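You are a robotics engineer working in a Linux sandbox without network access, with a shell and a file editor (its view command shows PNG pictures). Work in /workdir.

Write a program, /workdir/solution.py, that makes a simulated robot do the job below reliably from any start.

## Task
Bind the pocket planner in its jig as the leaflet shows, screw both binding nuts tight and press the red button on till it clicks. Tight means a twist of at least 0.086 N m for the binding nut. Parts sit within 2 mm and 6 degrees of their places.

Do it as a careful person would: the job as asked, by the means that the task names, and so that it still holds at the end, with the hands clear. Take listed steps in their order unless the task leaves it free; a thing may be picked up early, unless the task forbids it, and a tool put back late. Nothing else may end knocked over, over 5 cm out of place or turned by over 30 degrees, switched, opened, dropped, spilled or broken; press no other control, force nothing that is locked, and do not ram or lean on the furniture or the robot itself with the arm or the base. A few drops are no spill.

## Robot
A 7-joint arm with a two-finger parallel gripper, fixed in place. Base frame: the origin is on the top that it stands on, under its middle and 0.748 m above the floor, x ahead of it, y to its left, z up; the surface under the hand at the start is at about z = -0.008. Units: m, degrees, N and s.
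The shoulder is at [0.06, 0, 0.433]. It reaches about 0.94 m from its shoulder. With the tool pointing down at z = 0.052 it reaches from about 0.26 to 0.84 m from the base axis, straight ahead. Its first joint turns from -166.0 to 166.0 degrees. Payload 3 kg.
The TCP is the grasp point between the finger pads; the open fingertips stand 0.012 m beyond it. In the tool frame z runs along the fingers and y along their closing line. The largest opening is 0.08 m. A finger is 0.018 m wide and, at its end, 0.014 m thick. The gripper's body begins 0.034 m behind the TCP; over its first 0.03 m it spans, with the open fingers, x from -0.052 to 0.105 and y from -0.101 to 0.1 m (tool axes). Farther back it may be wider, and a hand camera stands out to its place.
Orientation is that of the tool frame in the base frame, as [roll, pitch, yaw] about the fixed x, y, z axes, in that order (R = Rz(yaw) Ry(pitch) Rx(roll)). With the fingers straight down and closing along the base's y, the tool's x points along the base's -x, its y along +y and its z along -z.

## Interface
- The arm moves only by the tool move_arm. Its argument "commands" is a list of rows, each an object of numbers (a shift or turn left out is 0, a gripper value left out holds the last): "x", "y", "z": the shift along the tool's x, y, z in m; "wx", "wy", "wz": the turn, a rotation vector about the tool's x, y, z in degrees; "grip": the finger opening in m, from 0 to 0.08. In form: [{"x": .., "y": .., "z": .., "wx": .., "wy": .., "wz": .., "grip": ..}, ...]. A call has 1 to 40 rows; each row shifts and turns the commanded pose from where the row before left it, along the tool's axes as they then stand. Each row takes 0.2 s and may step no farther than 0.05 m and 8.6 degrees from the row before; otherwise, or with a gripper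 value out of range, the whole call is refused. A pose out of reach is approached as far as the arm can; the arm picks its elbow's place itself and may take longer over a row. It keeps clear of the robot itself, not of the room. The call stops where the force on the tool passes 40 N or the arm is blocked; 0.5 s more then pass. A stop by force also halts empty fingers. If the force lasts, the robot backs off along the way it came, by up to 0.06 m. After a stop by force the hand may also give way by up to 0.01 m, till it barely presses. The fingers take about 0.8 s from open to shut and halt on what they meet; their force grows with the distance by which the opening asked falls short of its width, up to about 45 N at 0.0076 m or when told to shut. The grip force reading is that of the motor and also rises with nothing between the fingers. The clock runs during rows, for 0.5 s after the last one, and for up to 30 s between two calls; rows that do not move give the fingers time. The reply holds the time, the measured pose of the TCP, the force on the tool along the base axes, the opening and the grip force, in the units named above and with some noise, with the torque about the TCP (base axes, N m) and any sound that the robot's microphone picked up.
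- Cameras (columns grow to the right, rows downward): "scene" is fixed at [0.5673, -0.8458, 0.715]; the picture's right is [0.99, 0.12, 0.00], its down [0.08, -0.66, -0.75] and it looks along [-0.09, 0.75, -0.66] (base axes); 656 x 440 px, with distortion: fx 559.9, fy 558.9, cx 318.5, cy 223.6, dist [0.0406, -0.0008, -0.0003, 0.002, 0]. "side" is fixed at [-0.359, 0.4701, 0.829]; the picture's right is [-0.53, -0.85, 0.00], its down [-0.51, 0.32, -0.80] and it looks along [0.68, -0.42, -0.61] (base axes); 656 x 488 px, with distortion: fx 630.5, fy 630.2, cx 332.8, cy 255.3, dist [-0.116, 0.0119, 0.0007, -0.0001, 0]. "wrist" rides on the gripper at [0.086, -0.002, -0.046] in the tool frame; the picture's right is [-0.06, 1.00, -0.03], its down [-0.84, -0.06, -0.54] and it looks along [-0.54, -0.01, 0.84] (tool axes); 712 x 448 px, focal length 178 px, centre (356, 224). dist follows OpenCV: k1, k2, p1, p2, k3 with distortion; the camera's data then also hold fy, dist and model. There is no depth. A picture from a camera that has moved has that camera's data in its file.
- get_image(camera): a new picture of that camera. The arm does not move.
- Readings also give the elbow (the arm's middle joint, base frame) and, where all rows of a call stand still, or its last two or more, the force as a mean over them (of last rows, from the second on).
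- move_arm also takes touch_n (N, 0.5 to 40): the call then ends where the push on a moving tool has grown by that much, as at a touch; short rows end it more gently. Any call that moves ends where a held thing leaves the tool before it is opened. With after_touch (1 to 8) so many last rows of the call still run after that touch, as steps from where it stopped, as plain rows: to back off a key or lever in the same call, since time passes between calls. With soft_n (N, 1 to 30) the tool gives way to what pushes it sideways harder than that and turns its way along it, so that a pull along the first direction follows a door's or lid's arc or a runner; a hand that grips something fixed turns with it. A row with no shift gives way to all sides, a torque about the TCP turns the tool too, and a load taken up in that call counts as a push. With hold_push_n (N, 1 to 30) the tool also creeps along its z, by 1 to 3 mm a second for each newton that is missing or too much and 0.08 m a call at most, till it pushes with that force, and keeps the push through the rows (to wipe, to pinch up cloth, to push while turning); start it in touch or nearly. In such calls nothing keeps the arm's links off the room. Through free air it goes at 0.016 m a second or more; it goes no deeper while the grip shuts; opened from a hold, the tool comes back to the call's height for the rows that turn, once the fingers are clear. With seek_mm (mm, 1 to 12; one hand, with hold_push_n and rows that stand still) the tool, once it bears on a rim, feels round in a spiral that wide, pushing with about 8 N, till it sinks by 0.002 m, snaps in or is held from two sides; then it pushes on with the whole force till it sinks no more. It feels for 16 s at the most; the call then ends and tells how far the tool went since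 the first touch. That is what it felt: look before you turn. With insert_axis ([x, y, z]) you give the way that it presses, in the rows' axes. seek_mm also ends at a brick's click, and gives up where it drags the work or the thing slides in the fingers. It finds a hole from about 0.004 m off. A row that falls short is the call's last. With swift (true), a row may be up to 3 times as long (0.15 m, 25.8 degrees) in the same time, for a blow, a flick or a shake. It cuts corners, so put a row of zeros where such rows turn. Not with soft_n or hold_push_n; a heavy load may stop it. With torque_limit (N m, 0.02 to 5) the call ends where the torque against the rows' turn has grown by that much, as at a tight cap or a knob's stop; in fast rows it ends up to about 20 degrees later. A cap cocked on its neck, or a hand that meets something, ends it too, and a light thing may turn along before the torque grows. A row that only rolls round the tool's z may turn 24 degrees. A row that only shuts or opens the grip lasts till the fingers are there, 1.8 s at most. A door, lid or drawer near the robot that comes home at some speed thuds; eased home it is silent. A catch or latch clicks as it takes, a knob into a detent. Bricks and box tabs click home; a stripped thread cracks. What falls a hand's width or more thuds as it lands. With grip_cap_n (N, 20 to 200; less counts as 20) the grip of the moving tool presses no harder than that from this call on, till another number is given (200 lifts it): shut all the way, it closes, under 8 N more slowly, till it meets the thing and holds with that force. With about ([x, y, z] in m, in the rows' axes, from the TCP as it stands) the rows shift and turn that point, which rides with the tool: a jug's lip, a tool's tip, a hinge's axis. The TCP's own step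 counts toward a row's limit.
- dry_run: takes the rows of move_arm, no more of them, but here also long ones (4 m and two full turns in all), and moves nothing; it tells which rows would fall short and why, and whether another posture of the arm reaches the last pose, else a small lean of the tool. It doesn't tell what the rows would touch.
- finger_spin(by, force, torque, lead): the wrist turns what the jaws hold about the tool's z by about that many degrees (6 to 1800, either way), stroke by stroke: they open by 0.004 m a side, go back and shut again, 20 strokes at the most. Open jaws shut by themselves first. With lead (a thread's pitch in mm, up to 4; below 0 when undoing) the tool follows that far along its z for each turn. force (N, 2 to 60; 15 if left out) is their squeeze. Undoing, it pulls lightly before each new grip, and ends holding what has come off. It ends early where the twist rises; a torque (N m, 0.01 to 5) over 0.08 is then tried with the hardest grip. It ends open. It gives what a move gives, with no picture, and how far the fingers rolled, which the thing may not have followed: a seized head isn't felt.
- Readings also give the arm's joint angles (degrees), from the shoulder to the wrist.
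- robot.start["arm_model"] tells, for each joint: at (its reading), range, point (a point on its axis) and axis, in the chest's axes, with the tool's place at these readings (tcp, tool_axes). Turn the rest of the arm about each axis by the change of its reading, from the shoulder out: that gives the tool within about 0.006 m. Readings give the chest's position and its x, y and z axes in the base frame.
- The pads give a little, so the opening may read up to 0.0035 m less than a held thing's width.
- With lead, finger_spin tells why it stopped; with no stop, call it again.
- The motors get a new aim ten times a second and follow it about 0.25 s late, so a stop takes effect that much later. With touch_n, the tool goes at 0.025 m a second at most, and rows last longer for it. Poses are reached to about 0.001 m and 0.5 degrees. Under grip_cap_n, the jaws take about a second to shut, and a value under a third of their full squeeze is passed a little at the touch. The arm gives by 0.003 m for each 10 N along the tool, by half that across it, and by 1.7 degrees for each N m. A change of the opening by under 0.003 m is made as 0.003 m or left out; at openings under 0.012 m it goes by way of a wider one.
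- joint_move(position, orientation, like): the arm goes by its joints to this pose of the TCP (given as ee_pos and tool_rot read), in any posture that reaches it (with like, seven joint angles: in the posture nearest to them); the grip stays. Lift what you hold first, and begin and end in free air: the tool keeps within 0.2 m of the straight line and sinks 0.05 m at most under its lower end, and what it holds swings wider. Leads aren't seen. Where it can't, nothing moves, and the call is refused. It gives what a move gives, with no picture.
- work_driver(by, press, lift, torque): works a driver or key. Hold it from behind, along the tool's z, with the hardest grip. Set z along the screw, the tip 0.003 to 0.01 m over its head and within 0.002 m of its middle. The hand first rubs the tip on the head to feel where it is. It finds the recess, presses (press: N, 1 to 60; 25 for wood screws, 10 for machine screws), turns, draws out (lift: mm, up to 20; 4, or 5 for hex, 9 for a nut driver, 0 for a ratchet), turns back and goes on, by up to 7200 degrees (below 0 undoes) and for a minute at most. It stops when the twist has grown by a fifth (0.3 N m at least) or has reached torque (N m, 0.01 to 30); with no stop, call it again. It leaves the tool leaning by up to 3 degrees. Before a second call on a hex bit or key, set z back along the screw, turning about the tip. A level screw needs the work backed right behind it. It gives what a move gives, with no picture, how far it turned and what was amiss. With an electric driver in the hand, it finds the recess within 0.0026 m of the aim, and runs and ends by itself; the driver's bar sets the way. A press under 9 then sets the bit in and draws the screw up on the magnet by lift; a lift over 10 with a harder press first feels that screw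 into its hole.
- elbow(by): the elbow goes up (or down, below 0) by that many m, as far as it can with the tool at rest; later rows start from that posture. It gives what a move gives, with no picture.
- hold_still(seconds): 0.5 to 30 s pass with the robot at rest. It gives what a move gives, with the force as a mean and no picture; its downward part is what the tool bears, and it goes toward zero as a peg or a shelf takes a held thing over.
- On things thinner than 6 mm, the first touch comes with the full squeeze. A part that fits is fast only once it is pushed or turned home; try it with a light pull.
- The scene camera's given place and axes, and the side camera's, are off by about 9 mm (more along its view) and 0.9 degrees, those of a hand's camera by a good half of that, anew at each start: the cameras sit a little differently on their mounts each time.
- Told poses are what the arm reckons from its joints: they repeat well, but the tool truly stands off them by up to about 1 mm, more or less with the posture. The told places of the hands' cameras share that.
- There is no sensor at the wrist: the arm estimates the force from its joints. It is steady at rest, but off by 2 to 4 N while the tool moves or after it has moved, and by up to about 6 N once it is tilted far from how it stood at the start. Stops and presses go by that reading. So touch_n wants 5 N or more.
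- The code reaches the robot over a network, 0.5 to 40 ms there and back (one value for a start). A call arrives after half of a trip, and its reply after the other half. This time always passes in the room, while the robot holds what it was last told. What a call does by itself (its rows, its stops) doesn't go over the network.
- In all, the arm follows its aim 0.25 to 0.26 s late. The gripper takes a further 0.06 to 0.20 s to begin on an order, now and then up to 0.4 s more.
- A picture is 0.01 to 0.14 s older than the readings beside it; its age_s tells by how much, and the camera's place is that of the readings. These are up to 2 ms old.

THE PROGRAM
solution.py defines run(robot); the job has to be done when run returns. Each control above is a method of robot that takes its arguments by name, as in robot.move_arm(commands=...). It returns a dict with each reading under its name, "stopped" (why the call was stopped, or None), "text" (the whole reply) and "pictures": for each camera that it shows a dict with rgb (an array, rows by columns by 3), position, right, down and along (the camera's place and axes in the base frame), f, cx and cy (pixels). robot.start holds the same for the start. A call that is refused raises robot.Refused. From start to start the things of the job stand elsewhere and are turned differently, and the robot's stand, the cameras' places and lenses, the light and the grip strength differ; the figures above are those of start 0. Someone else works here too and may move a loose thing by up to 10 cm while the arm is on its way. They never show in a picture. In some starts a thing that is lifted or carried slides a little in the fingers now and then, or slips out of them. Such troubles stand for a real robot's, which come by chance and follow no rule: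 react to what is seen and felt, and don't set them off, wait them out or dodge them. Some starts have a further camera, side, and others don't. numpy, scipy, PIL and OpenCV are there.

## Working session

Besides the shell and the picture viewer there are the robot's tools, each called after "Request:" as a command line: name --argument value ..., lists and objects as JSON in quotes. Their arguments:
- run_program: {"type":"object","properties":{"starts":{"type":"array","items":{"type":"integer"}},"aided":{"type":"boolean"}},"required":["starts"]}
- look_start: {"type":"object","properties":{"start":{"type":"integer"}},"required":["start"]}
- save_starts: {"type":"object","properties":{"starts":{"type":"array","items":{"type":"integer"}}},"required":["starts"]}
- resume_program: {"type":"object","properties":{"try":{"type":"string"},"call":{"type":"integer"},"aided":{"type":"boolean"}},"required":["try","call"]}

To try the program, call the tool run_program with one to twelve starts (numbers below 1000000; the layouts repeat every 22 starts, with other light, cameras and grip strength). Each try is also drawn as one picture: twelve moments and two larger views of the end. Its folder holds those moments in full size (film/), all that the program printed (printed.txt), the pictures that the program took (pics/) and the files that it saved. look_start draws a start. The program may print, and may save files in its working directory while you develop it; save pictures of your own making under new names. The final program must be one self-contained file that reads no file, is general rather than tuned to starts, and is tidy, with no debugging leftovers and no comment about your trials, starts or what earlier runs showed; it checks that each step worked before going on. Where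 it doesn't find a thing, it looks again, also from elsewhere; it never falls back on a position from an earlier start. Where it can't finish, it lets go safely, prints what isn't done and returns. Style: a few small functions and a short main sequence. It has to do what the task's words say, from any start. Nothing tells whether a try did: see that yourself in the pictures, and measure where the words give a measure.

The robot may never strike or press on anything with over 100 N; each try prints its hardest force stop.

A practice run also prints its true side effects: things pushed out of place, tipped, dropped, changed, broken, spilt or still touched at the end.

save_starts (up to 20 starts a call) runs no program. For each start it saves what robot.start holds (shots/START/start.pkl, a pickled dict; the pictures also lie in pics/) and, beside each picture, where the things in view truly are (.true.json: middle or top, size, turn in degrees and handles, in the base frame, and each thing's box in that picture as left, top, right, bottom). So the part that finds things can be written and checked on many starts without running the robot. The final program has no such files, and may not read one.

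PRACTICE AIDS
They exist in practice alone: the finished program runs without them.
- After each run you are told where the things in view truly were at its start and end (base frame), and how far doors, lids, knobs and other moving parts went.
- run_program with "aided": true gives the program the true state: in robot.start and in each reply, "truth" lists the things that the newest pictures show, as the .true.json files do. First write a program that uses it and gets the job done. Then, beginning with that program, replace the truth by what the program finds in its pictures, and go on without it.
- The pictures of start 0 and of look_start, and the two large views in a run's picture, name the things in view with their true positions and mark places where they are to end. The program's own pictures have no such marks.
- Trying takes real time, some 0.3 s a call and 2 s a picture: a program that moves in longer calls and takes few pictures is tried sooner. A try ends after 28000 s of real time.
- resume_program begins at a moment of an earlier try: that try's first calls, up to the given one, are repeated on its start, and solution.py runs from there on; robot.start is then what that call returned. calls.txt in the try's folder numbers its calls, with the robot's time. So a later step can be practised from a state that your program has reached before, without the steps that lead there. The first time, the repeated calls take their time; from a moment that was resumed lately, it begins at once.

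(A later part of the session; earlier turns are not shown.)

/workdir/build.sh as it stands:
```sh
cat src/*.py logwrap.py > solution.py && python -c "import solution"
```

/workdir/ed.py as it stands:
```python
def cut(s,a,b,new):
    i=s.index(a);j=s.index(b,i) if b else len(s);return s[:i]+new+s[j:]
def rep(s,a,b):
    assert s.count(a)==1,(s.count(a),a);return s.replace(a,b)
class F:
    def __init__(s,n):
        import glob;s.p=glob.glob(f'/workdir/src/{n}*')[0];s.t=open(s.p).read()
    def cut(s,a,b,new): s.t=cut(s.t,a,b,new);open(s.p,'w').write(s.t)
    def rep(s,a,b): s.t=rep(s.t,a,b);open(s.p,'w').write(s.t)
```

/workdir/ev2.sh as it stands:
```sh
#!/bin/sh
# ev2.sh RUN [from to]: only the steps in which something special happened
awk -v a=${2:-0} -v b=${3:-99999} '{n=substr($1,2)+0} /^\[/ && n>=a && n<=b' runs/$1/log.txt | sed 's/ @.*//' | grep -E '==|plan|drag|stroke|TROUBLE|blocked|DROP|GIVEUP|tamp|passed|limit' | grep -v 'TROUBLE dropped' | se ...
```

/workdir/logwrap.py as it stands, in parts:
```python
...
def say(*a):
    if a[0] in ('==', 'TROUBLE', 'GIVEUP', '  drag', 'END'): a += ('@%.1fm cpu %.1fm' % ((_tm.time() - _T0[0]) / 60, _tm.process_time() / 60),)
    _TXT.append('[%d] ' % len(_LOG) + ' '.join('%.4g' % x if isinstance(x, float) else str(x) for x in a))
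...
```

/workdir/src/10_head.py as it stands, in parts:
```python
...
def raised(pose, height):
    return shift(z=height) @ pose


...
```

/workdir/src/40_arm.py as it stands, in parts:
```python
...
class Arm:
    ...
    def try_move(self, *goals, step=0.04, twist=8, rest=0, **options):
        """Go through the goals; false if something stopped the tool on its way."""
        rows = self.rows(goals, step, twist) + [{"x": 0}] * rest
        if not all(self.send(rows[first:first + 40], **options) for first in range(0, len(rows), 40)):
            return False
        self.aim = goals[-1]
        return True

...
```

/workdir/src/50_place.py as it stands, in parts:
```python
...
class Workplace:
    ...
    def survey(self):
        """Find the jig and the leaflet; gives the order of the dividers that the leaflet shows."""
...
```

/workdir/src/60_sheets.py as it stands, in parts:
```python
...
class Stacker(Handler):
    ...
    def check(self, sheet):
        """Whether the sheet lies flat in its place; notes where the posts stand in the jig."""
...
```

```bash
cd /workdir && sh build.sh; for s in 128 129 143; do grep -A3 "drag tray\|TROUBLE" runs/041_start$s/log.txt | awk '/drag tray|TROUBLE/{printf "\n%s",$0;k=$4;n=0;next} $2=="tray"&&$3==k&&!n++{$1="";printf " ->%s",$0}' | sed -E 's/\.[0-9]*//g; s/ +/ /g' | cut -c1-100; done
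```

```text
[119] drag tray 0 (-40, 0) [-41 0 0 ] 0 [1, 0, 1] [ 84 -67] -> tray 0 [-0 -6 -0 ] 0 0
[138] drag tray 1 (40, 0) [41 0 -0 ] 0 [-2, 1, 0] [ 0 45] -> tray 1 [ 0 2 -0] 0 0
[157] drag tray 1 (70, 0) [30 -1 0] 0 [-0, -0, 0] [ 0 68] -> tray 1 [-0 -0 -0] 0 0
[176] drag tray 2 (0, -35) [ 0 -36 0 ] 0 [0, 0, 0] [ 0 23] -> tray 2 [ 1 -0 -0] 0 0
[195] drag tray 0 (0, 0) [41 -0 0 ] 0 [-1, 0, 0] [ 84 -67]
[207] drag tray 1 (0, 0) [-72 -0 0] 0 [2, 0, 4] [ 0 68]
[219] drag tray 2 (0, 0) [-0 35 0 ] 0 [-0, 0, 1] [-0 23]

[121] drag tray 0 (-40, 0) [-39 0 -0 ] 0 [2, 0, 1] [ 85 -68] -> tray 0 [ 1 9 -0] 0 0
[142] drag tray 1 (40, 0) [39 0 -0 ] 0 [-1, 0, 0] [-86 -69] -> tray 1 [0 1 0] 0 0
[163] drag tray 1 (70, 0) [30 -0 -0 ] 0 [-1, 1, 0] [-86 -69] -> tray 1 [0 1 0] 0 0
[184] drag tray 2 (0, -35) [ 0 -34 0 ] 0 [0, 0, 0] [ 0 21] -> tray 2 [-0 0 0] 0 0
[205] drag tray 0 (0, 0) [38 -0 0 ] 0 [-1, -1, -1] [ 85 -68]
[217] drag tray 1 (0, 0) [-67 0 -0 ] 0 [1, -0, -0] [-86 -69]
[229] drag tray 2 (0, 0) [-0 34 -0 ] 0 [-0, 1, -0] [ 0 21]

[118] drag tray 0 (-40, 0) [-40 0 0 ] 0 [0, -0, -1] [ 81 -65 ] -> tray 0 [ 0 0 -0] 0 0
[139] drag tray 1 (40, 0) [40 -0 -0 ] 0 [1, -0, 2] [-0 65] -> tray 1 [ 0 -1 -0] 0 0
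[160] drag tray 1 (70, 0) [30 0 0 ] 0 [0, -1, 0] [-0 65] -> tray 1 [-0 -2 -0 ] 0 0
[181] drag tray 2 (0, -35) [ 0 -35 0 ] 0 [2, -0, -1] [-28 20] -> tray 2 [-0 0 0] 0 0
[204] drag tray 0 (0, 0) [41 -0 0 ] 0 [2, 0, -0] [ 81 -65 ]
[216] drag tray 1 (0, 0) [-71 -0 0 ] 0 [-0, -2, 0] [-0 65]
[228] drag tray 2 (0, 0) [-0 35 0 ] 0 [-0, -0, -0] [-55 20]
```

```bash
cd /workdir && export PYTHONPATH=$PYTHONPATH:.:tmp && cat > tmp/e6.py <<'E'
from ed import F
f=F('50')
f.rep('''class Workplace:''','''def patient(method):
    """Make a method begin once more, from higher up, if it meets with trouble."""
    def tried_twice(self, *arguments):
        with suppress(Trouble):
            return method(self, *arguments)
        say('TROUBLE', 'again', method.__name__)
        self.arm.try_move(raised(self.arm.aim, 0.05))
        return method(self, *arguments)

    return tried_twice


class Workplace:''')
f.rep("    def survey(","    @patient\n    def survey(")
F('60').rep("    def check(","    @patient\n    def check(")
f=F('70')
for n in 'sits','tighten','press': f.rep(f"    def {n}(",f"    @patient\n    def {n}(")
E
python3 tmp/e6.py && sh build.sh && python3 lint.py
```

```text
unused truth_now
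no attr Handler see_held 1266
```

Request:
run_program --starts '[144,145,146,147,148,149,150,151,152,153,156,160]'

```text
start 144: the program ran to its end; ended at 1623 s after 1008 calls; force stops 1, the hardest at 40 N; side effects: none; picture: runs/042_start144/film.png
truly, at the start (base frame, m): binding jig middle [0.478, 0.302, 0.015], turned 15.0 degrees; back cover middle [0.356, 0.199, 0.036], turned 49.0 degrees; page block middle [0.17, 0.285, 0.017], turned 31.0 degrees; pink divider middle [0.736, 0.185, 0.015], turned -179.0 degrees; page block middle [0.258, 0.299, 0.017], turned 19.0 degrees; purple divider middle [0.643, 0.174, 0.015], turned -20.0 degrees; page block middle [0.822, 0.207, 0.017], turned -12.0 degrees; green divider middle [0.721, 0.333, 0.015], turned 22.0 degrees; page block middle [0.19, 0.142, 0.017], turned 15.0 degrees; yellow divider middle [0.808, 0.338, 0.015], turned 30.0 degrees; page block middle [0.276, 0.158, 0.017], turned -167.0 degrees; orange divider middle [0.629, 0.316, 0.015], turned -172.0 degrees; front cover middle [0.341, 0.313, 0.018], turned 21.0 degrees; binding nut middle [0.459, 0.16, 0.011], turned -65.0 degrees; binding nut middle [0.561, 0.169, 0.011], turned 144.0 degrees; cover button middle [0.512, 0.164, 0.01], turned -144.0 degrees
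truly, at the end (base frame, m): binding jig middle [0.477, 0.302, 0.015], turned 14.0 degrees; back cover middle [0.478, 0.303, 0.048], turned 15.0 degrees; page block middle [0.478, 0.303, 0.037], turned 14.0 degrees; pink divider middle [0.479, 0.299, 0.035], turned 14.0 degrees; page block middle [0.478, 0.303, 0.032], turned 15.0 degrees; purple divider middle [0.479, 0.299, 0.04], turned 14.0 degrees; page block middle [0.477, 0.303, 0.043], turned 15.0 degrees; green divider middle [0.479, 0.299, 0.046], turned 14.0 degrees; page block middle [0.477, 0.303, 0.054], turned 14.0 degrees; yellow divider middle [0.479, 0.299, 0.052], turned 14.0 degrees; page block middle [0.478, 0.303, 0.049], turned 14.0 degrees; orange divider middle [0.478, 0.299, 0.057], turned 14.0 degrees; front cover middle [0.478, 0.303, 0.061], turned 15.0 degrees; binding nut middle [0.451, 0.327, 0.067], turned -48.0 degrees; binding nut middle [0.466, 0.268, 0.067], turned -55.0 degrees; cover button middle [0.489, 0.306, 0.066], turned 47.0 degrees
page block: it slipped out of the fingers
page block: it slipped out of the fingers
The planner is bound.

start 145: the program ran to its end; ended at 2127 s after 1617 calls; force stops 0; side effects: none; picture: runs/042_start145/film.png
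truly, at the start (base frame, m): binding jig middle [0.523, 0.24, 0.006], turned -4.0 degrees; back cover middle [0.363, 0.123, 0.026], turned -178.0 degrees; page block middle [0.823, 0.101, 0.008], turned -166.0 degrees; pink divider middle [0.744, 0.235, 0.007], turned 165.0 degrees; page block middle [0.261, 0.304, 0.008], turned -4.0 degrees; purple divider middle [0.651, 0.1, 0.007], turned -2.0 degrees; page block middle [0.35, 0.298, 0.008], turned 173.0 degrees; green divider middle [0.652, 0.228, 0.007], turned -172.0 degrees; page block middle [0.172, 0.173, 0.008], turned -10.0 degrees; yellow divider middle [0.827, 0.233, 0.007], turned -2.0 degrees; page block middle [0.26, 0.171, 0.008], turned 178.0 degrees; orange divider middle [0.734, 0.094, 0.007], turned -169.0 degrees; front cover middle [0.175, 0.307, 0.009], turned -178.0 degrees; binding nut middle [0.445, 0.083, 0.004], turned 105.0 degrees; binding nut middle [0.512, 0.084, 0.004], turned 175.0 degrees; cover button middle [0.555, 0.098, 0.003], turned 119.0 degrees
truly, at the end (base frame, m): binding jig middle [0.49, 0.277, 0.006], turned -8.0 degrees; back cover middle [0.49, 0.278, 0.037], turned -8.0 degrees; page block middle [0.491, 0.278, 0.032], turned -8.0 degrees; pink divider middle [0.49, 0.274, 0.025], turned -8.0 degrees; page block middle [0.491, 0.278, 0.027], turned -8.0 degrees; purple divider middle [0.49, 0.275, 0.03], turned -8.0 degrees; page block middle [0.49, 0.278, 0.022], turned -8.0 degrees; green divider middle [0.49, 0.274, 0.035], turned -8.0 degrees; page block middle [0.49, 0.278, 0.043], turned -8.0 degrees; yellow divider middle [0.49, 0.274, 0.04], turned -8.0 degrees; page block middle [0.49, 0.279, 0.037], turned -7.0 degrees; orange divider middle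 [0.489, 0.274, 0.045], turned -9.0 degrees; front cover middle [0.176, 0.308, 0.009], turned -177.0 degrees; binding nut middle [0.445, 0.083, 0.004], turned 105.0 degrees; binding nut middle [0.512, 0.084, 0.004], turned 175.0 degrees; cover button middle [0.555, 0.098, 0.003], turned 119.0 degrees
front cover: the front cover does not go into its place
front cover: the front cover does not go into its place
front cover: the front cover does not go into its place
front cover: the front cover does not go into its place
front cover: the front cover does not go into its place
front cover: the front cover does not go into its place
Stopped, because the front cover is not in its place. Not done: front cover, binding nut, binding nut, button

start 146: the program ran to its end; ended at 1730 s after 916 calls; force stops 0; side effects: none; picture: runs/042_start146/film.png
truly, at the start (base frame, m): binding jig middle [0.397, 0.371, 0.009], turned 13.0 degrees; back cover middle [0.257, 0.272, 0.03], turned 59.0 degrees; page block middle [0.052, 0.385, 0.012], turned -180.0 degrees; pink divider middle [0.552, 0.272, 0.011], turned 15.0 degrees; page block middle [0.143, 0.394, 0.012], turned -9.0 degrees; purple divider middle [0.532, 0.419, 0.011], turned 12.0 degrees; page block middle [0.742, 0.301, 0.012], turned -168.0 degrees; green divider middle [0.644, 0.285, 0.011], turned -176.0 degrees; page block middle [0.069, 0.245, 0.012], turned -170.0 degrees; yellow divider middle [0.712, 0.444, 0.011], turned 161.0 degrees; page block middle [0.163, 0.254, 0.012], turned -148.0 degrees; orange divider middle [0.622, 0.427, 0.011], turned -176.0 degrees; front cover middle [0.234, 0.41, 0.013], turned 14.0 degrees; binding nut middle [0.364, 0.222, 0.007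], turned -82.0 degrees; binding nut middle [0.455, 0.224, 0.007], turned 18.0 degrees; cover button middle [0.399, 0.218, 0.006], turned -89.0 degrees
truly, at the end (base frame, m): binding jig middle [0.396, 0.373, 0.009], turned 13.0 degrees; back cover middle [0.396, 0.373, 0.039], turned 14.0 degrees; page block middle [0.396, 0.373, 0.029], turned 14.0 degrees; pink divider middle [0.397, 0.37, 0.026], turned 14.0 degrees; page block middle [0.396, 0.373, 0.024], turned 14.0 degrees; purple divider middle [0.397, 0.37, 0.031], turned 14.0 degrees; page block middle [0.396, 0.373, 0.034], turned 14.0 degrees; green divider middle [0.397, 0.369, 0.037], turned 14.0 degrees; page block middle [0.396, 0.373, 0.044], turned 14.0 degrees; yellow divider middle [0.397, 0.369, 0.042], turned 14.0 degrees; page block middle [0.396, 0.373, 0.039], turned 14.0 degrees; orange divider middle [0.397, 0.369, 0.047], turned 14.0 degrees; front cover middle [0.396, 0.373, 0.05], turned 13.0 degrees; binding nut middle [0.373, 0.396, 0.055], turned 132.0 degrees; binding nut middle [0.385, 0.342, 0.055], turned -128.0 degrees; cover button middle [0.407, 0.375, 0.055], turned -94.0 degrees
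purple divider: it slipped out of the fingers
page block: it slipped out of the fingers
page block: the arm fell short
binding nut: the fingers missed the binding nut
button: the button does not go on
The planner is bound.

start 147: the program ran to its end; ended at 1368 s after 684 calls; force stops 0; side effects: none; picture: runs/042_start147/film.png
truly, at the start (base frame, m): binding jig middle [0.535, -0.038, 0.017], turned -42.0 degrees; back cover middle [0.349, -0.036, 0.038], turned 126.0 degrees; page block middle [0.34, 0.224, 0.018], turned 121.0 degrees; pink divider middle [0.628, -0.329, 0.017], turned 151.0 degrees; page block middle [0.408, 0.155, 0.018], turned 150.0 degrees; purple divider middle [0.552, -0.272, 0.017], turned 120.0 degrees; page block middle [0.699, -0.378, 0.018], turned 136.0 degrees; green divider middle [0.794, -0.269, 0.017], turned -7.0 degrees; page block middle [0.236, 0.123, 0.018], turned 126.0 degrees; yellow divider middle [0.712, -0.208, 0.017], turned -23.0 degrees; page block middle [0.475, 0.079, 0.018], turned 147.0 degrees; orange divider middle [0.648, -0.154, 0.017], turned -36.0 degrees; front cover middle [0.296, 0.049, 0.02], turned 134.0 degrees; binding nut middle [0.372, -0.132, 0.013], turned -25.0 degrees; binding nut middle [0.418, -0.204, 0.013], turned 103.0 degrees; cover button middle [0.395, -0.161, 0.012], turned -90.0 degrees
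truly, at the end (base frame, m): binding jig middle [0.535, -0.038, 0.017], turned -42.0 degrees; back cover middle [0.535, -0.038, 0.051], turned -42.0 degrees; page block middle [0.536, -0.039, 0.045], turned -42.0 degrees; pink divider middle [0.532, -0.042, 0.037], turned -42.0 degrees; page block middle [0.535, -0.038, 0.04], turned -42.0 degrees; purple divider middle [0.532, -0.042, 0.043], turned -42.0 degrees; page block middle [0.535, -0.038, 0.051], turned -41.0 degrees; green divider middle [0.533, -0.042, 0.048], turned -42.0 degrees; page block middle [0.536, -0.038, 0.057], turned -42.0 degrees; yellow divider middle [0.533, -0.042, 0.054], turned -42.0 degrees; page block middle [0.535, -0.038, 0.034], turned -42.0 degrees; orange divider middle [0.533, -0.042, 0.06], turned -42.0 degrees; front cover middle [0.535, -0.039, 0.064], turned -42.0 degrees; binding nut middle [0.499, -0.049, 0.07], turned 74.0 degrees; binding nut middle [0.541, -0.002, 0.07], turned 31.0 degrees; cover button middle [0.545, -0.047, 0.069], turned 93.0 degrees
page block: it slipped out of the fingers
pink divider: it slipped out of the fingers
The planner is bound.

start 148: the program ran to its end; ended at 1456 s after 771 calls; force stops 0; side effects: none; picture: runs/042_start148/film.png
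truly, at the start (base frame, m): binding jig middle [0.35, 0.378, 0.007], turned 8.0 degrees; back cover middle [0.212, 0.276, 0.029], turned 10.0 degrees; page block middle [0.029, 0.403, 0.009], turned -20.0 degrees; pink divider middle [0.699, 0.398, 0.008], turned 163.0 degrees; page block middle [0.696, 0.257, 0.009], turned -17.0 degrees; purple divider middle [0.603, 0.255, 0.008], turned -18.0 degrees; page block middle [0.213, 0.408, 0.009], turned -8.0 degrees; green divider middle [0.608, 0.401, 0.008], turned -13.0 degrees; page block middle [0.031, 0.26, 0.009], turned -10.0 degrees; yellow divider middle [0.504, 0.263, 0.008], turned 10.0 degrees; page block middle [0.125, 0.267, 0.009], turned 10.0 degrees; orange divider middle [0.514, 0.406, 0.008], turned -9.0 degrees; front cover middle [0.12, 0.406, 0.011], turned -9.0 degrees; binding nut middle [0.308, 0.193, -0.004], turned -166.0 degrees; binding nut middle [0.38, 0.244, 0.004], turned -37.0 degrees; cover button middle [0.419, 0.233, 0.003], turned 162.0 degrees
truly, at the end (base frame, m): binding jig middle [0.354, 0.378, 0.007], turned 9.0 degrees; back cover middle [0.354, 0.379, 0.04], turned 9.0 degrees; page block middle [0.354, 0.379, 0.029], turned 9.0 degrees; pink divider middle [0.355, 0.375, 0.026], turned 9.0 degrees; page block middle [0.354, 0.379, 0.035], turned 8.0 degrees; purple divider middle [0.355, 0.375, 0.032], turned 9.0 degrees; page block middle [0.354, 0.379, 0.024], turned 9.0 degrees; green divider middle [0.354, 0.374, 0.038], turned 8.0 degrees; page block middle [0.354, 0.378, 0.046], turned 8.0 degrees; yellow divider middle [0.354, 0.374, 0.043], turned 8.0 degrees; page block middle [0.354, 0.378, 0.04], turned 8.0 degrees; orange divider middle [0.355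, 0.375, 0.049], turned 8.0 degrees; front cover middle [0.354, 0.379, 0.053], turned 8.0 degrees; binding nut middle [0.34, 0.346, 0.058], turned 107.0 degrees; binding nut middle [0.331, 0.406, 0.058], turned -117.0 degrees; cover button middle [0.366, 0.381, 0.057], turned 169.0 degrees
yellow divider: it slipped out of the fingers
orange divider: it slipped out of the fingers
orange divider: it slipped out of the fingers
front cover: it slipped out of the fingers
The planner is bound.

start 149: the program ran to its end; ended at 1266 s after 639 calls; force stops 1, the hardest at 40 N; side effects: none; picture: runs/042_start149/film.png
truly, at the start (base frame, m): binding jig middle [0.538, -0.05, 0.01], turned -59.0 degrees; back cover middle [0.314, -0.061, 0.027], turned 156.0 degrees; page block middle [0.323, 0.211, 0.012], turned 130.0 degrees; pink divider middle [0.535, -0.26, 0.011], turned 121.0 degrees; page block middle [0.397, 0.153, 0.012], turned 151.0 degrees; purple divider middle [0.777, -0.27, 0.011], turned -40.0 degrees; page block middle [0.456, 0.083, 0.012], turned -53.0 degrees; green divider middle [0.634, -0.15, 0.011], turned 138.0 degrees; page block middle [0.678, -0.377, 0.012], turned -46.0 degrees; yellow divider middle [0.709, -0.209, 0.011], turned 149.0 degrees; page block middle [0.288, 0.041, 0.012], turned -56.0 degrees; orange divider middle [0.603, -0.324, 0.011], turned -73.0 degrees; front cover middle [0.226, 0.107, 0.014], turned 123.0 degrees; binding nut middle [0.412, -0.074, 0.007], turned -14.0 degrees; binding nut middle [0.465, -0.179, 0.007], turned 86.0 degrees; cover button middle [0.418, -0.199, -0.002], turned -37.0 degrees
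truly, at the end (base frame, m): binding jig middle [0.538, -0.05, 0.01], turned -59.0 degrees; back cover middle [0.539, -0.05, 0.042], turned -59.0 degrees; page block middle [0.539, -0.05, 0.037], turned -59.0 degrees; pink divider middle [0.536, -0.053, 0.029], turned -59.0 degrees; page block middle [0.539, -0.051, 0.032], turned -59.0 degrees; purple divider middle [0.536, -0.053, 0.034], turned -59.0 degrees; page block middle [0.539, -0.05, 0.026], turned -59.0 degrees; green divider middle [0.536, -0.052, 0.04], turned -59.0 degrees; page block middle [0.539, -0.05, 0.043], turned -59.0 degrees; yellow divider middle [0.535, -0.052, 0.045], turned -59.0 degrees; page block middle [0.539, -0.05, 0.048], turned -59.0 degrees; orange divider middle [0.535, -0.052, 0.051], turned -59.0 degrees; front cover middle [0.539, -0.05, 0.055], turned -59.0 degrees; binding nut middle [0.555, -0.019, 0.06], turned 175.0 degrees; binding nut middle [0.504, -0.05, 0.06], turned 117.0 degrees; cover button middle [0.545, -0.06, 0.059], turned 142.0 degrees
The planner is bound.

start 150: the program ran to its end; ended at 1156 s after 592 calls; force stops 0; side effects: none; picture: runs/042_start150/film.png
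truly, at the start (base frame, m): binding jig middle [0.479, 0.238, 0.017], turned -9.0 degrees; back cover middle [0.334, 0.081, 0.03], turned 10.0 degrees; page block middle [0.192, 0.318, 0.017], turned -1.0 degrees; pink divider middle [0.729, 0.213, 0.016], turned -169.0 degrees; page block middle [0.276, 0.309, 0.017], turned -1.0 degrees; purple divider middle [0.682, 0.053, 0.016], turned 32.0 degrees; page block middle [0.363, 0.307, 0.017], turned 178.0 degrees; green divider middle [0.77, 0.081, 0.016], turned 21.0 degrees; page block middle [0.176, 0.189, 0.017], turned -9.0 degrees; yellow divider middle [0.649, 0.18, 0.016], turned 0.0 degrees; page block middle [0.845, 0.104, 0.017], turned 21.0 degrees; orange divider middle [0.809, 0.226, 0.016], turned 18.0 degrees; front cover middle [0.263, 0.178, 0.018], turned -9.0 degrees; binding nut middle [0.444, 0.06, 0.013], turned -154.0 degrees; binding nut middle [0.492, 0.077, 0.013], turned -28.0 degrees; cover button middle [0.56, 0.05, 0.012], turned 117.0 degrees
truly, at the end (base frame, m): binding jig middle [0.479, 0.238, 0.017], turned -9.0 degrees; back cover middle [0.48, 0.238, 0.051], turned -9.0 degrees; page block middle [0.48, 0.239, 0.045], turned -9.0 degrees; pink divider middle [0.479, 0.234, 0.037], turned -9.0 degrees; page block middle [0.48, 0.239, 0.04], turned -9.0 degrees; purple divider middle [0.479, 0.235, 0.042], turned -9.0 degrees; page block middle [0.48, 0.238, 0.034], turned -9.0 degrees; green divider middle [0.479, 0.234, 0.048], turned -9.0 degrees; page block middle [0.48, 0.239, 0.057], turned -9.0 degrees; yellow divider middle [0.479, 0.234, 0.054], turned -9.0 degrees; page block middle [0.48, 0.239, 0.051], turned -9.0 degrees; orange divider middle [0.479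, 0.235, 0.06], turned -8.0 degrees; front cover middle [0.479, 0.238, 0.064], turned -8.0 degrees; binding nut middle [0.465, 0.272, 0.069], turned -25.0 degrees; binding nut middle [0.455, 0.211, 0.069], turned -76.0 degrees; cover button middle [0.492, 0.237, 0.069], turned -66.0 degrees
The planner is bound.

start 151: the program ran to its end; ended at 1277 s after 651 calls; force stops 0; side effects: none; picture: runs/042_start151/film.png
truly, at the start (base frame, m): binding jig middle [0.387, 0.378, 0.014], turned -7.0 degrees; back cover middle [0.238, 0.275, 0.034], turned 178.0 degrees; page block middle [0.725, 0.261, 0.015], turned 32.0 degrees; pink divider middle [0.545, 0.251, 0.014], turned 10.0 degrees; page block middle [0.153, 0.407, 0.015], turned 5.0 degrees; purple divider middle [0.639, 0.397, 0.014], turned 149.0 degrees; page block middle [0.245, 0.409, 0.015], turned -168.0 degrees; green divider middle [0.548, 0.399, 0.014], turned 169.0 degrees; page block middle [0.071, 0.262, 0.015], turned -8.0 degrees; yellow divider middle [0.63, 0.256, 0.014], turned 15.0 degrees; page block middle [0.16, 0.266, 0.015], turned 174.0 degrees; orange divider middle [0.721, 0.395, 0.014], turned 156.0 degrees; front cover middle [0.066, 0.4, 0.017], turned -7.0 degrees; binding nut middle [0.367, 0.237, 0.011], turned -16.0 degrees; binding nut middle [0.455, 0.2, 0.006], turned -3.0 degrees; cover button middle [0.401, 0.248, 0.01], turned -2.0 degrees
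truly, at the end (base frame, m): binding jig middle [0.387, 0.378, 0.014], turned -7.0 degrees; back cover middle [0.388, 0.378, 0.046], turned -7.0 degrees; page block middle [0.388, 0.378, 0.041], turned -7.0 degrees; pink divider middle [0.388, 0.375, 0.033], turned -7.0 degrees; page block middle [0.388, 0.379, 0.035], turned -6.0 degrees; purple divider middle [0.388, 0.375, 0.038], turned -6.0 degrees; page block middle [0.388, 0.378, 0.03], turned -7.0 degrees; green divider middle [0.387, 0.374, 0.044], turned -6.0 degrees; page block middle [0.387, 0.379, 0.052], turned -7.0 degrees; yellow divider middle [0.387, 0.374, 0.049], turned -7.0 degrees; page block middle [0.387, 0.378, 0.046], turned -7.0 degrees; orange divider middle [0.387, 0.374, 0.055], turned -7.0 degrees; front cover middle [0.387, 0.378, 0.058], turned -6.0 degrees; binding nut middle [0.373, 0.41, 0.064], turned -50.0 degrees; binding nut middle [0.366, 0.351, 0.064], turned 179.0 degrees; cover button middle [0.399, 0.377, 0.063], turned -8.0 degrees
The planner is bound.

start 152: the program ran to its end; ended at 1618 s after 900 calls; force stops 0; side effects: none; picture: runs/042_start152/film.png
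truly, at the start (base frame, m): binding jig middle [0.323, 0.322, 0.016], turned -88.0 degrees; back cover middle [0.14, 0.463, 0.029], turned -47.0 degrees; page block middle [0.306, 0.695, 0.017], turned 114.0 degrees; pink divider middle [0.406, -0.002, 0.016], turned 119.0 degrees; page block middle [0.317, 0.612, 0.017], turned 120.0 degrees; purple divider middle [0.249, 0.037, 0.016], turned -69.0 degrees; page block middle [0.33, 0.523, 0.017], turned 106.0 degrees; green divider middle [0.219, 0.114, 0.016], turned -73.0 degrees; page block middle [0.272, -0.046, 0.017], turned -56.0 degrees; yellow divider middle [0.355, 0.158, 0.016], turned 87.0 degrees; page block middle [0.189, 0.592, 0.017], turned -63.0 degrees; orange divider middle [0.38, 0.073, 0.016], turned -64.0 degrees; front cover middle [0.175, 0.683, 0.018], turned -77.0 degrees; binding nut middle [0.16, 0.346, 0.014], turned 46.0 degrees; binding nut middle [0.164, 0.23, 0.014], turned -134.0 degrees; cover button middle [0.172, 0.268, 0.013], turned 12.0 degrees
truly, at the end (base frame, m): binding jig middle [0.323, 0.322, 0.016], turned -88.0 degrees; back cover middle [0.323, 0.322, 0.048], turned -88.0 degrees; page block middle [0.323, 0.321, 0.049], turned -88.0 degrees; pink divider middle [0.319, 0.322, 0.035], turned -88.0 degrees; page block middle [0.323, 0.322, 0.038], turned -89.0 degrees; purple divider middle [0.319, 0.321, 0.04], turned -88.0 degrees; page block middle [0.323, 0.322, 0.032], turned -88.0 degrees; green divider middle [0.32, 0.321, 0.046], turned -88.0 degrees; page block middle [0.323, 0.321, 0.054], turned -88.0 degrees; yellow divider middle [0.319, 0.321, 0.051], turned -88.0 degrees; page block middle [0.323, 0.321, 0.043], turned -88.0 degrees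; orange divider middle [0.319, 0.321, 0.057], turned -88.0 degrees; front cover middle [0.323, 0.321, 0.061], turned -88.0 degrees; binding nut middle [0.352, 0.341, 0.066], turned -102.0 degrees; binding nut middle [0.293, 0.34, 0.066], turned 74.0 degrees; cover button middle [0.324, 0.31, 0.065], turned 9.0 degrees
purple divider: it slipped out of the fingers
purple divider: the purple divider does not go into its place
binding nut: it slipped out of the fingers
The planner is bound.

start 153: the program ran to its end; ended at 1316 s after 630 calls; force stops 0; side effects: none; picture: runs/042_start153/film.png
truly, at the start (base frame, m): binding jig middle [0.347, 0.305, 0.008], turned -95.0 degrees; back cover middle [0.179, 0.516, 0.022], turned -116.0 degrees; page block middle [0.395, 0.69, 0.008], turned 90.0 degrees; pink divider middle [0.395, 0.076, 0.007], turned -99.0 degrees; page block middle [0.39, 0.612, 0.008], turned -97.0 degrees; purple divider middle [0.269, 0.163, 0.007], turned -92.0 degrees; page block middle [0.389, 0.528, 0.008], turned 81.0 degrees; green divider middle [0.268, 0.075, 0.007], turned 87.0 degrees; page block middle [0.26, -0.01, 0.008], turned 86.0 degrees; yellow divider middle [0.403, 0.155, 0.007], turned 84.0 degrees; page block middle [0.259, 0.62, 0.008], turned -87.0 degrees; orange divider middle [0.398, -0.012, 0.007], turned 95.0 degrees; front cover middle [0.259, 0.702, 0.009], turned 91.0 degrees; binding nut middle [0.18, 0.357, -0.004], turned -71.0 degrees; binding nut middle [0.231, 0.4, 0.004], turned -175.0 degrees; cover button middle [0.226, 0.308, 0.003], turned 107.0 degrees
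truly, at the end (base frame, m): binding jig middle [0.347, 0.305, 0.008], turned -95.0 degrees; back cover middle [0.347, 0.305, 0.042], turned -95.0 degrees; page block middle [0.348, 0.305, 0.043], turned -94.0 degrees; pink divider middle [0.343, 0.306, 0.028], turned -95.0 degrees; page block middle [0.347, 0.306, 0.031], turned -95.0 degrees; purple divider middle [0.343, 0.306, 0.034], turned -94.0 degrees; page block middle [0.347, 0.305, 0.025], turned -95.0 degrees; green divider middle [0.343, 0.306, 0.04], turned -94.0 degrees; page block middle [0.347, 0.305, 0.048], turned -94.0 degrees; yellow divider middle [0.343, 0.306, 0.046], turned -94.0 degrees; page block middle [0.348, 0.305, 0.037], turned -94.0 degrees; orange divider middle [0.343, 0.305, 0.051], turned -94.0 degrees; front cover middle [0.348, 0.305, 0.056], turned -94.0 degrees; binding nut middle [0.38, 0.322, 0.061], turned 39.0 degrees; binding nut middle [0.317, 0.328, 0.061], turned -55.0 degrees; cover button middle [0.347, 0.293, 0.06], turned 104.0 degrees
The planner is bound.

start 156: the program ran to its end; ended at 1414 s after 670 calls; force stops 0; side effects: none; picture: runs/042_start156/film.png
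truly, at the start (base frame, m): binding jig middle [0.47, 0.03, 0.012], turned -139.0 degrees; back cover middle [0.467, 0.334, 0.027], turned -121.0 degrees; page block middle [0.721, 0.276, 0.012], turned -141.0 degrees; pink divider middle [0.336, -0.148, 0.01], turned -106.0 degrees; page block middle [0.193, -0.192, 0.012], turned 81.0 degrees; purple divider middle [0.237, -0.035, 0.01], turned -105.0 degrees; page block middle [0.59, 0.179, 0.012], turned -146.0 degrees; green divider middle [0.219, -0.109, 0.01], turned 80.0 degrees; page block middle [0.651, 0.227, 0.012], turned 30.0 degrees; yellow divider middle [0.362, -0.076, 0.01], turned -109.0 degrees; page block middle [0.578, 0.327, 0.012], turned 25.0 degrees; orange divider middle [0.316, -0.227, 0.01], turned -115.0 degrees; front cover middle [0.64, 0.379, 0.013], turned 22.0 degrees; binding nut middle [0.383, 0.166, 0.008], turned 2.0 degrees; binding nut middle [0.301, 0.139, 0.008], turned 143.0 degrees; cover button middle [0.345, 0.168, 0.007], turned 74.0 degrees
truly, at the end (base frame, m): binding jig middle [0.47, 0.03, 0.012], turned -139.0 degrees; back cover middle [0.471, 0.03, 0.047], turned -139.0 degrees; page block middle [0.471, 0.03, 0.047], turned -138.0 degrees; pink divider middle [0.469, 0.033, 0.033], turned -139.0 degrees; page block middle [0.471, 0.03, 0.053], turned -138.0 degrees; purple divider middle [0.469, 0.032, 0.039], turned -138.0 degrees; page block middle [0.471, 0.03, 0.03], turned -139.0 degrees; green divider middle [0.469, 0.033, 0.044], turned -138.0 degrees; page block middle [0.472, 0.03, 0.036], turned -139.0 degrees; yellow divider middle [0.468, 0.033, 0.05], turned -138.0 degrees; page block middle [0.471, 0.03, 0.041], turned -138.0 degrees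; orange divider middle [0.469, 0.032, 0.056], turned -138.0 degrees; front cover middle [0.471, 0.03, 0.06], turned -138.0 degrees; binding nut middle [0.465, 0.067, 0.066], turned -118.0 degrees; binding nut middle [0.507, 0.019, 0.066], turned 22.0 degrees; cover button middle [0.462, 0.022, 0.065], turned -91.0 degrees
The planner is bound.

start 160: the program ran to its end; ended at 1766 s after 906 calls; force stops 0; side effects: none; picture: runs/042_start160/film.png
truly, at the start (base frame, m): binding jig middle [0.262, 0.355, 0.009], turned -89.0 degrees; back cover middle [0.171, 0.498, 0.03], turned -156.0 degrees; page block middle [0.286, 0.695, 0.012], turned 115.0 degrees; pink divider middle [0.345, 0.115, 0.011], turned -79.0 degrees; page block middle [0.213, 0.018, 0.012], turned -100.0 degrees; purple divider middle [0.192, 0.191, 0.011], turned -91.0 degrees; page block middle [0.307, 0.52, 0.012], turned -82.0 degrees; green divider middle [0.203, 0.108, 0.011], turned 82.0 degrees; page block middle [0.142, 0.678, 0.012], turned -96.0 degrees; yellow divider middle [0.355, 0.024, 0.011], turned -88.0 degrees; page block middle [0.148, 0.591, 0.012], turned -73.0 degrees; orange divider middle [0.332, 0.209, 0.011], turned -90.0 degrees; front cover middle [0.29, 0.611, 0.013], turned -79.0 degrees; binding nut middle [0.107, 0.378, 0.007], turned -114.0 degrees; binding nut middle [0.126, 0.293, 0.007], turned 173.0 degrees; cover button middle [0.107, 0.341, 0.006], turned -158.0 degrees
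truly, at the end (base frame, m): binding jig middle [0.262, 0.355, 0.009], turned -88.0 degrees; back cover middle [0.262, 0.355, 0.041], turned -89.0 degrees; page block middle [0.262, 0.355, 0.036], turned -89.0 degrees; pink divider middle [0.258, 0.355, 0.028], turned -89.0 degrees; page block middle [0.262, 0.356, 0.047], turned -89.0 degrees; purple divider middle [0.258, 0.355, 0.033], turned -89.0 degrees; page block middle [0.262, 0.356, 0.025], turned -88.0 degrees; green divider middle [0.258, 0.355, 0.039], turned -89.0 degrees; page block middle [0.263, 0.356, 0.041], turned -89.0 degrees; yellow divider middle [0.259, 0.355, 0.044], turned -89.0 degrees; page block middle [0.262, 0.355, 0.031], turned -89.0 degrees; orange divider middle [0.259, 0.355, 0.049], turned -89.0 degrees; front cover middle [0.263, 0.355, 0.053], turned -89.0 degrees; binding nut middle [0.233, 0.373, 0.058], turned -95.0 degrees; binding nut middle [0.291, 0.375, 0.058], turned -2.0 degrees; cover button middle [0.263, 0.344, 0.058], turned -136.0 degrees
page block: it slipped out of the fingers
page block: it slipped out of the fingers
The planner is bound.
```

```bash
cd /workdir && cp -r src old/src_042 && wc -l src/* && ./ev2.sh 042_start145 | head -120
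```

```text
  118 src/10_head.py
   61 src/20_models.py
  347 src/30_vision.py
  213 src/40_arm.py
   95 src/45_ground.py
  367 src/50_place.py
  370 src/60_sheets.py
  219 src/70_fittings.py
   30 src/90_main.py
 1820 total
[60] == back cover; plan (spot=(-19,30,18),width=5,-180,0,0) 2 r32 t[17 -1] z17 ROUGH; plan (spot=(0,0,0),width=56,-90,0,0) 2 r32 t[0 0] z17 
[132] == page block; plan (spot=(0,0,0),width=56,-90,0,0) 2 r41 t[0 0] z17 ; tamp 0
[461] == page block; plan (spot=(0,42,0),width=56,-90,20,0) 2 r20 t[0 0] z17 ROUGH; plan (spot=(0,0,0),width=56,-90,0,0) 2 r41 t[0 0] z17 
[574] == front cover; plan (spot=(0,0,0),width=56,-90,0,0) 2 r32 t[0 0] z17 ; TROUBLE the front cover does not go into its place
[775] == front cover; plan (spot=(0,0,0),width=56,-90,0,0) 2 r32 t[0 0] z17 ; TROUBLE the front cover does not go into its place
[904] == front cover; plan (spot=(0,0,0),width=56,-90,0,0) 2 r32 t[0 0] z17 ; TROUBLE the front cover does not go into its place
[1097] == front cover; plan (spot=(0,0,0),width=56,-90,0,0) 2 r32 t[0 0] z17 ; TROUBLE the front cover does not go into its place
[1273] == front cover; plan (spot=(0,0,0),width=56,-90,0,0) 2 r33 t[0 0] z17 ; TROUBLE the front cover does not go into its place
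[1447] == front cover; plan (spot=(0,0,0),width=56,-90,0,0) 2 r32 t[0 0] z17 ; TROUBLE the front cover does not go into its place
```

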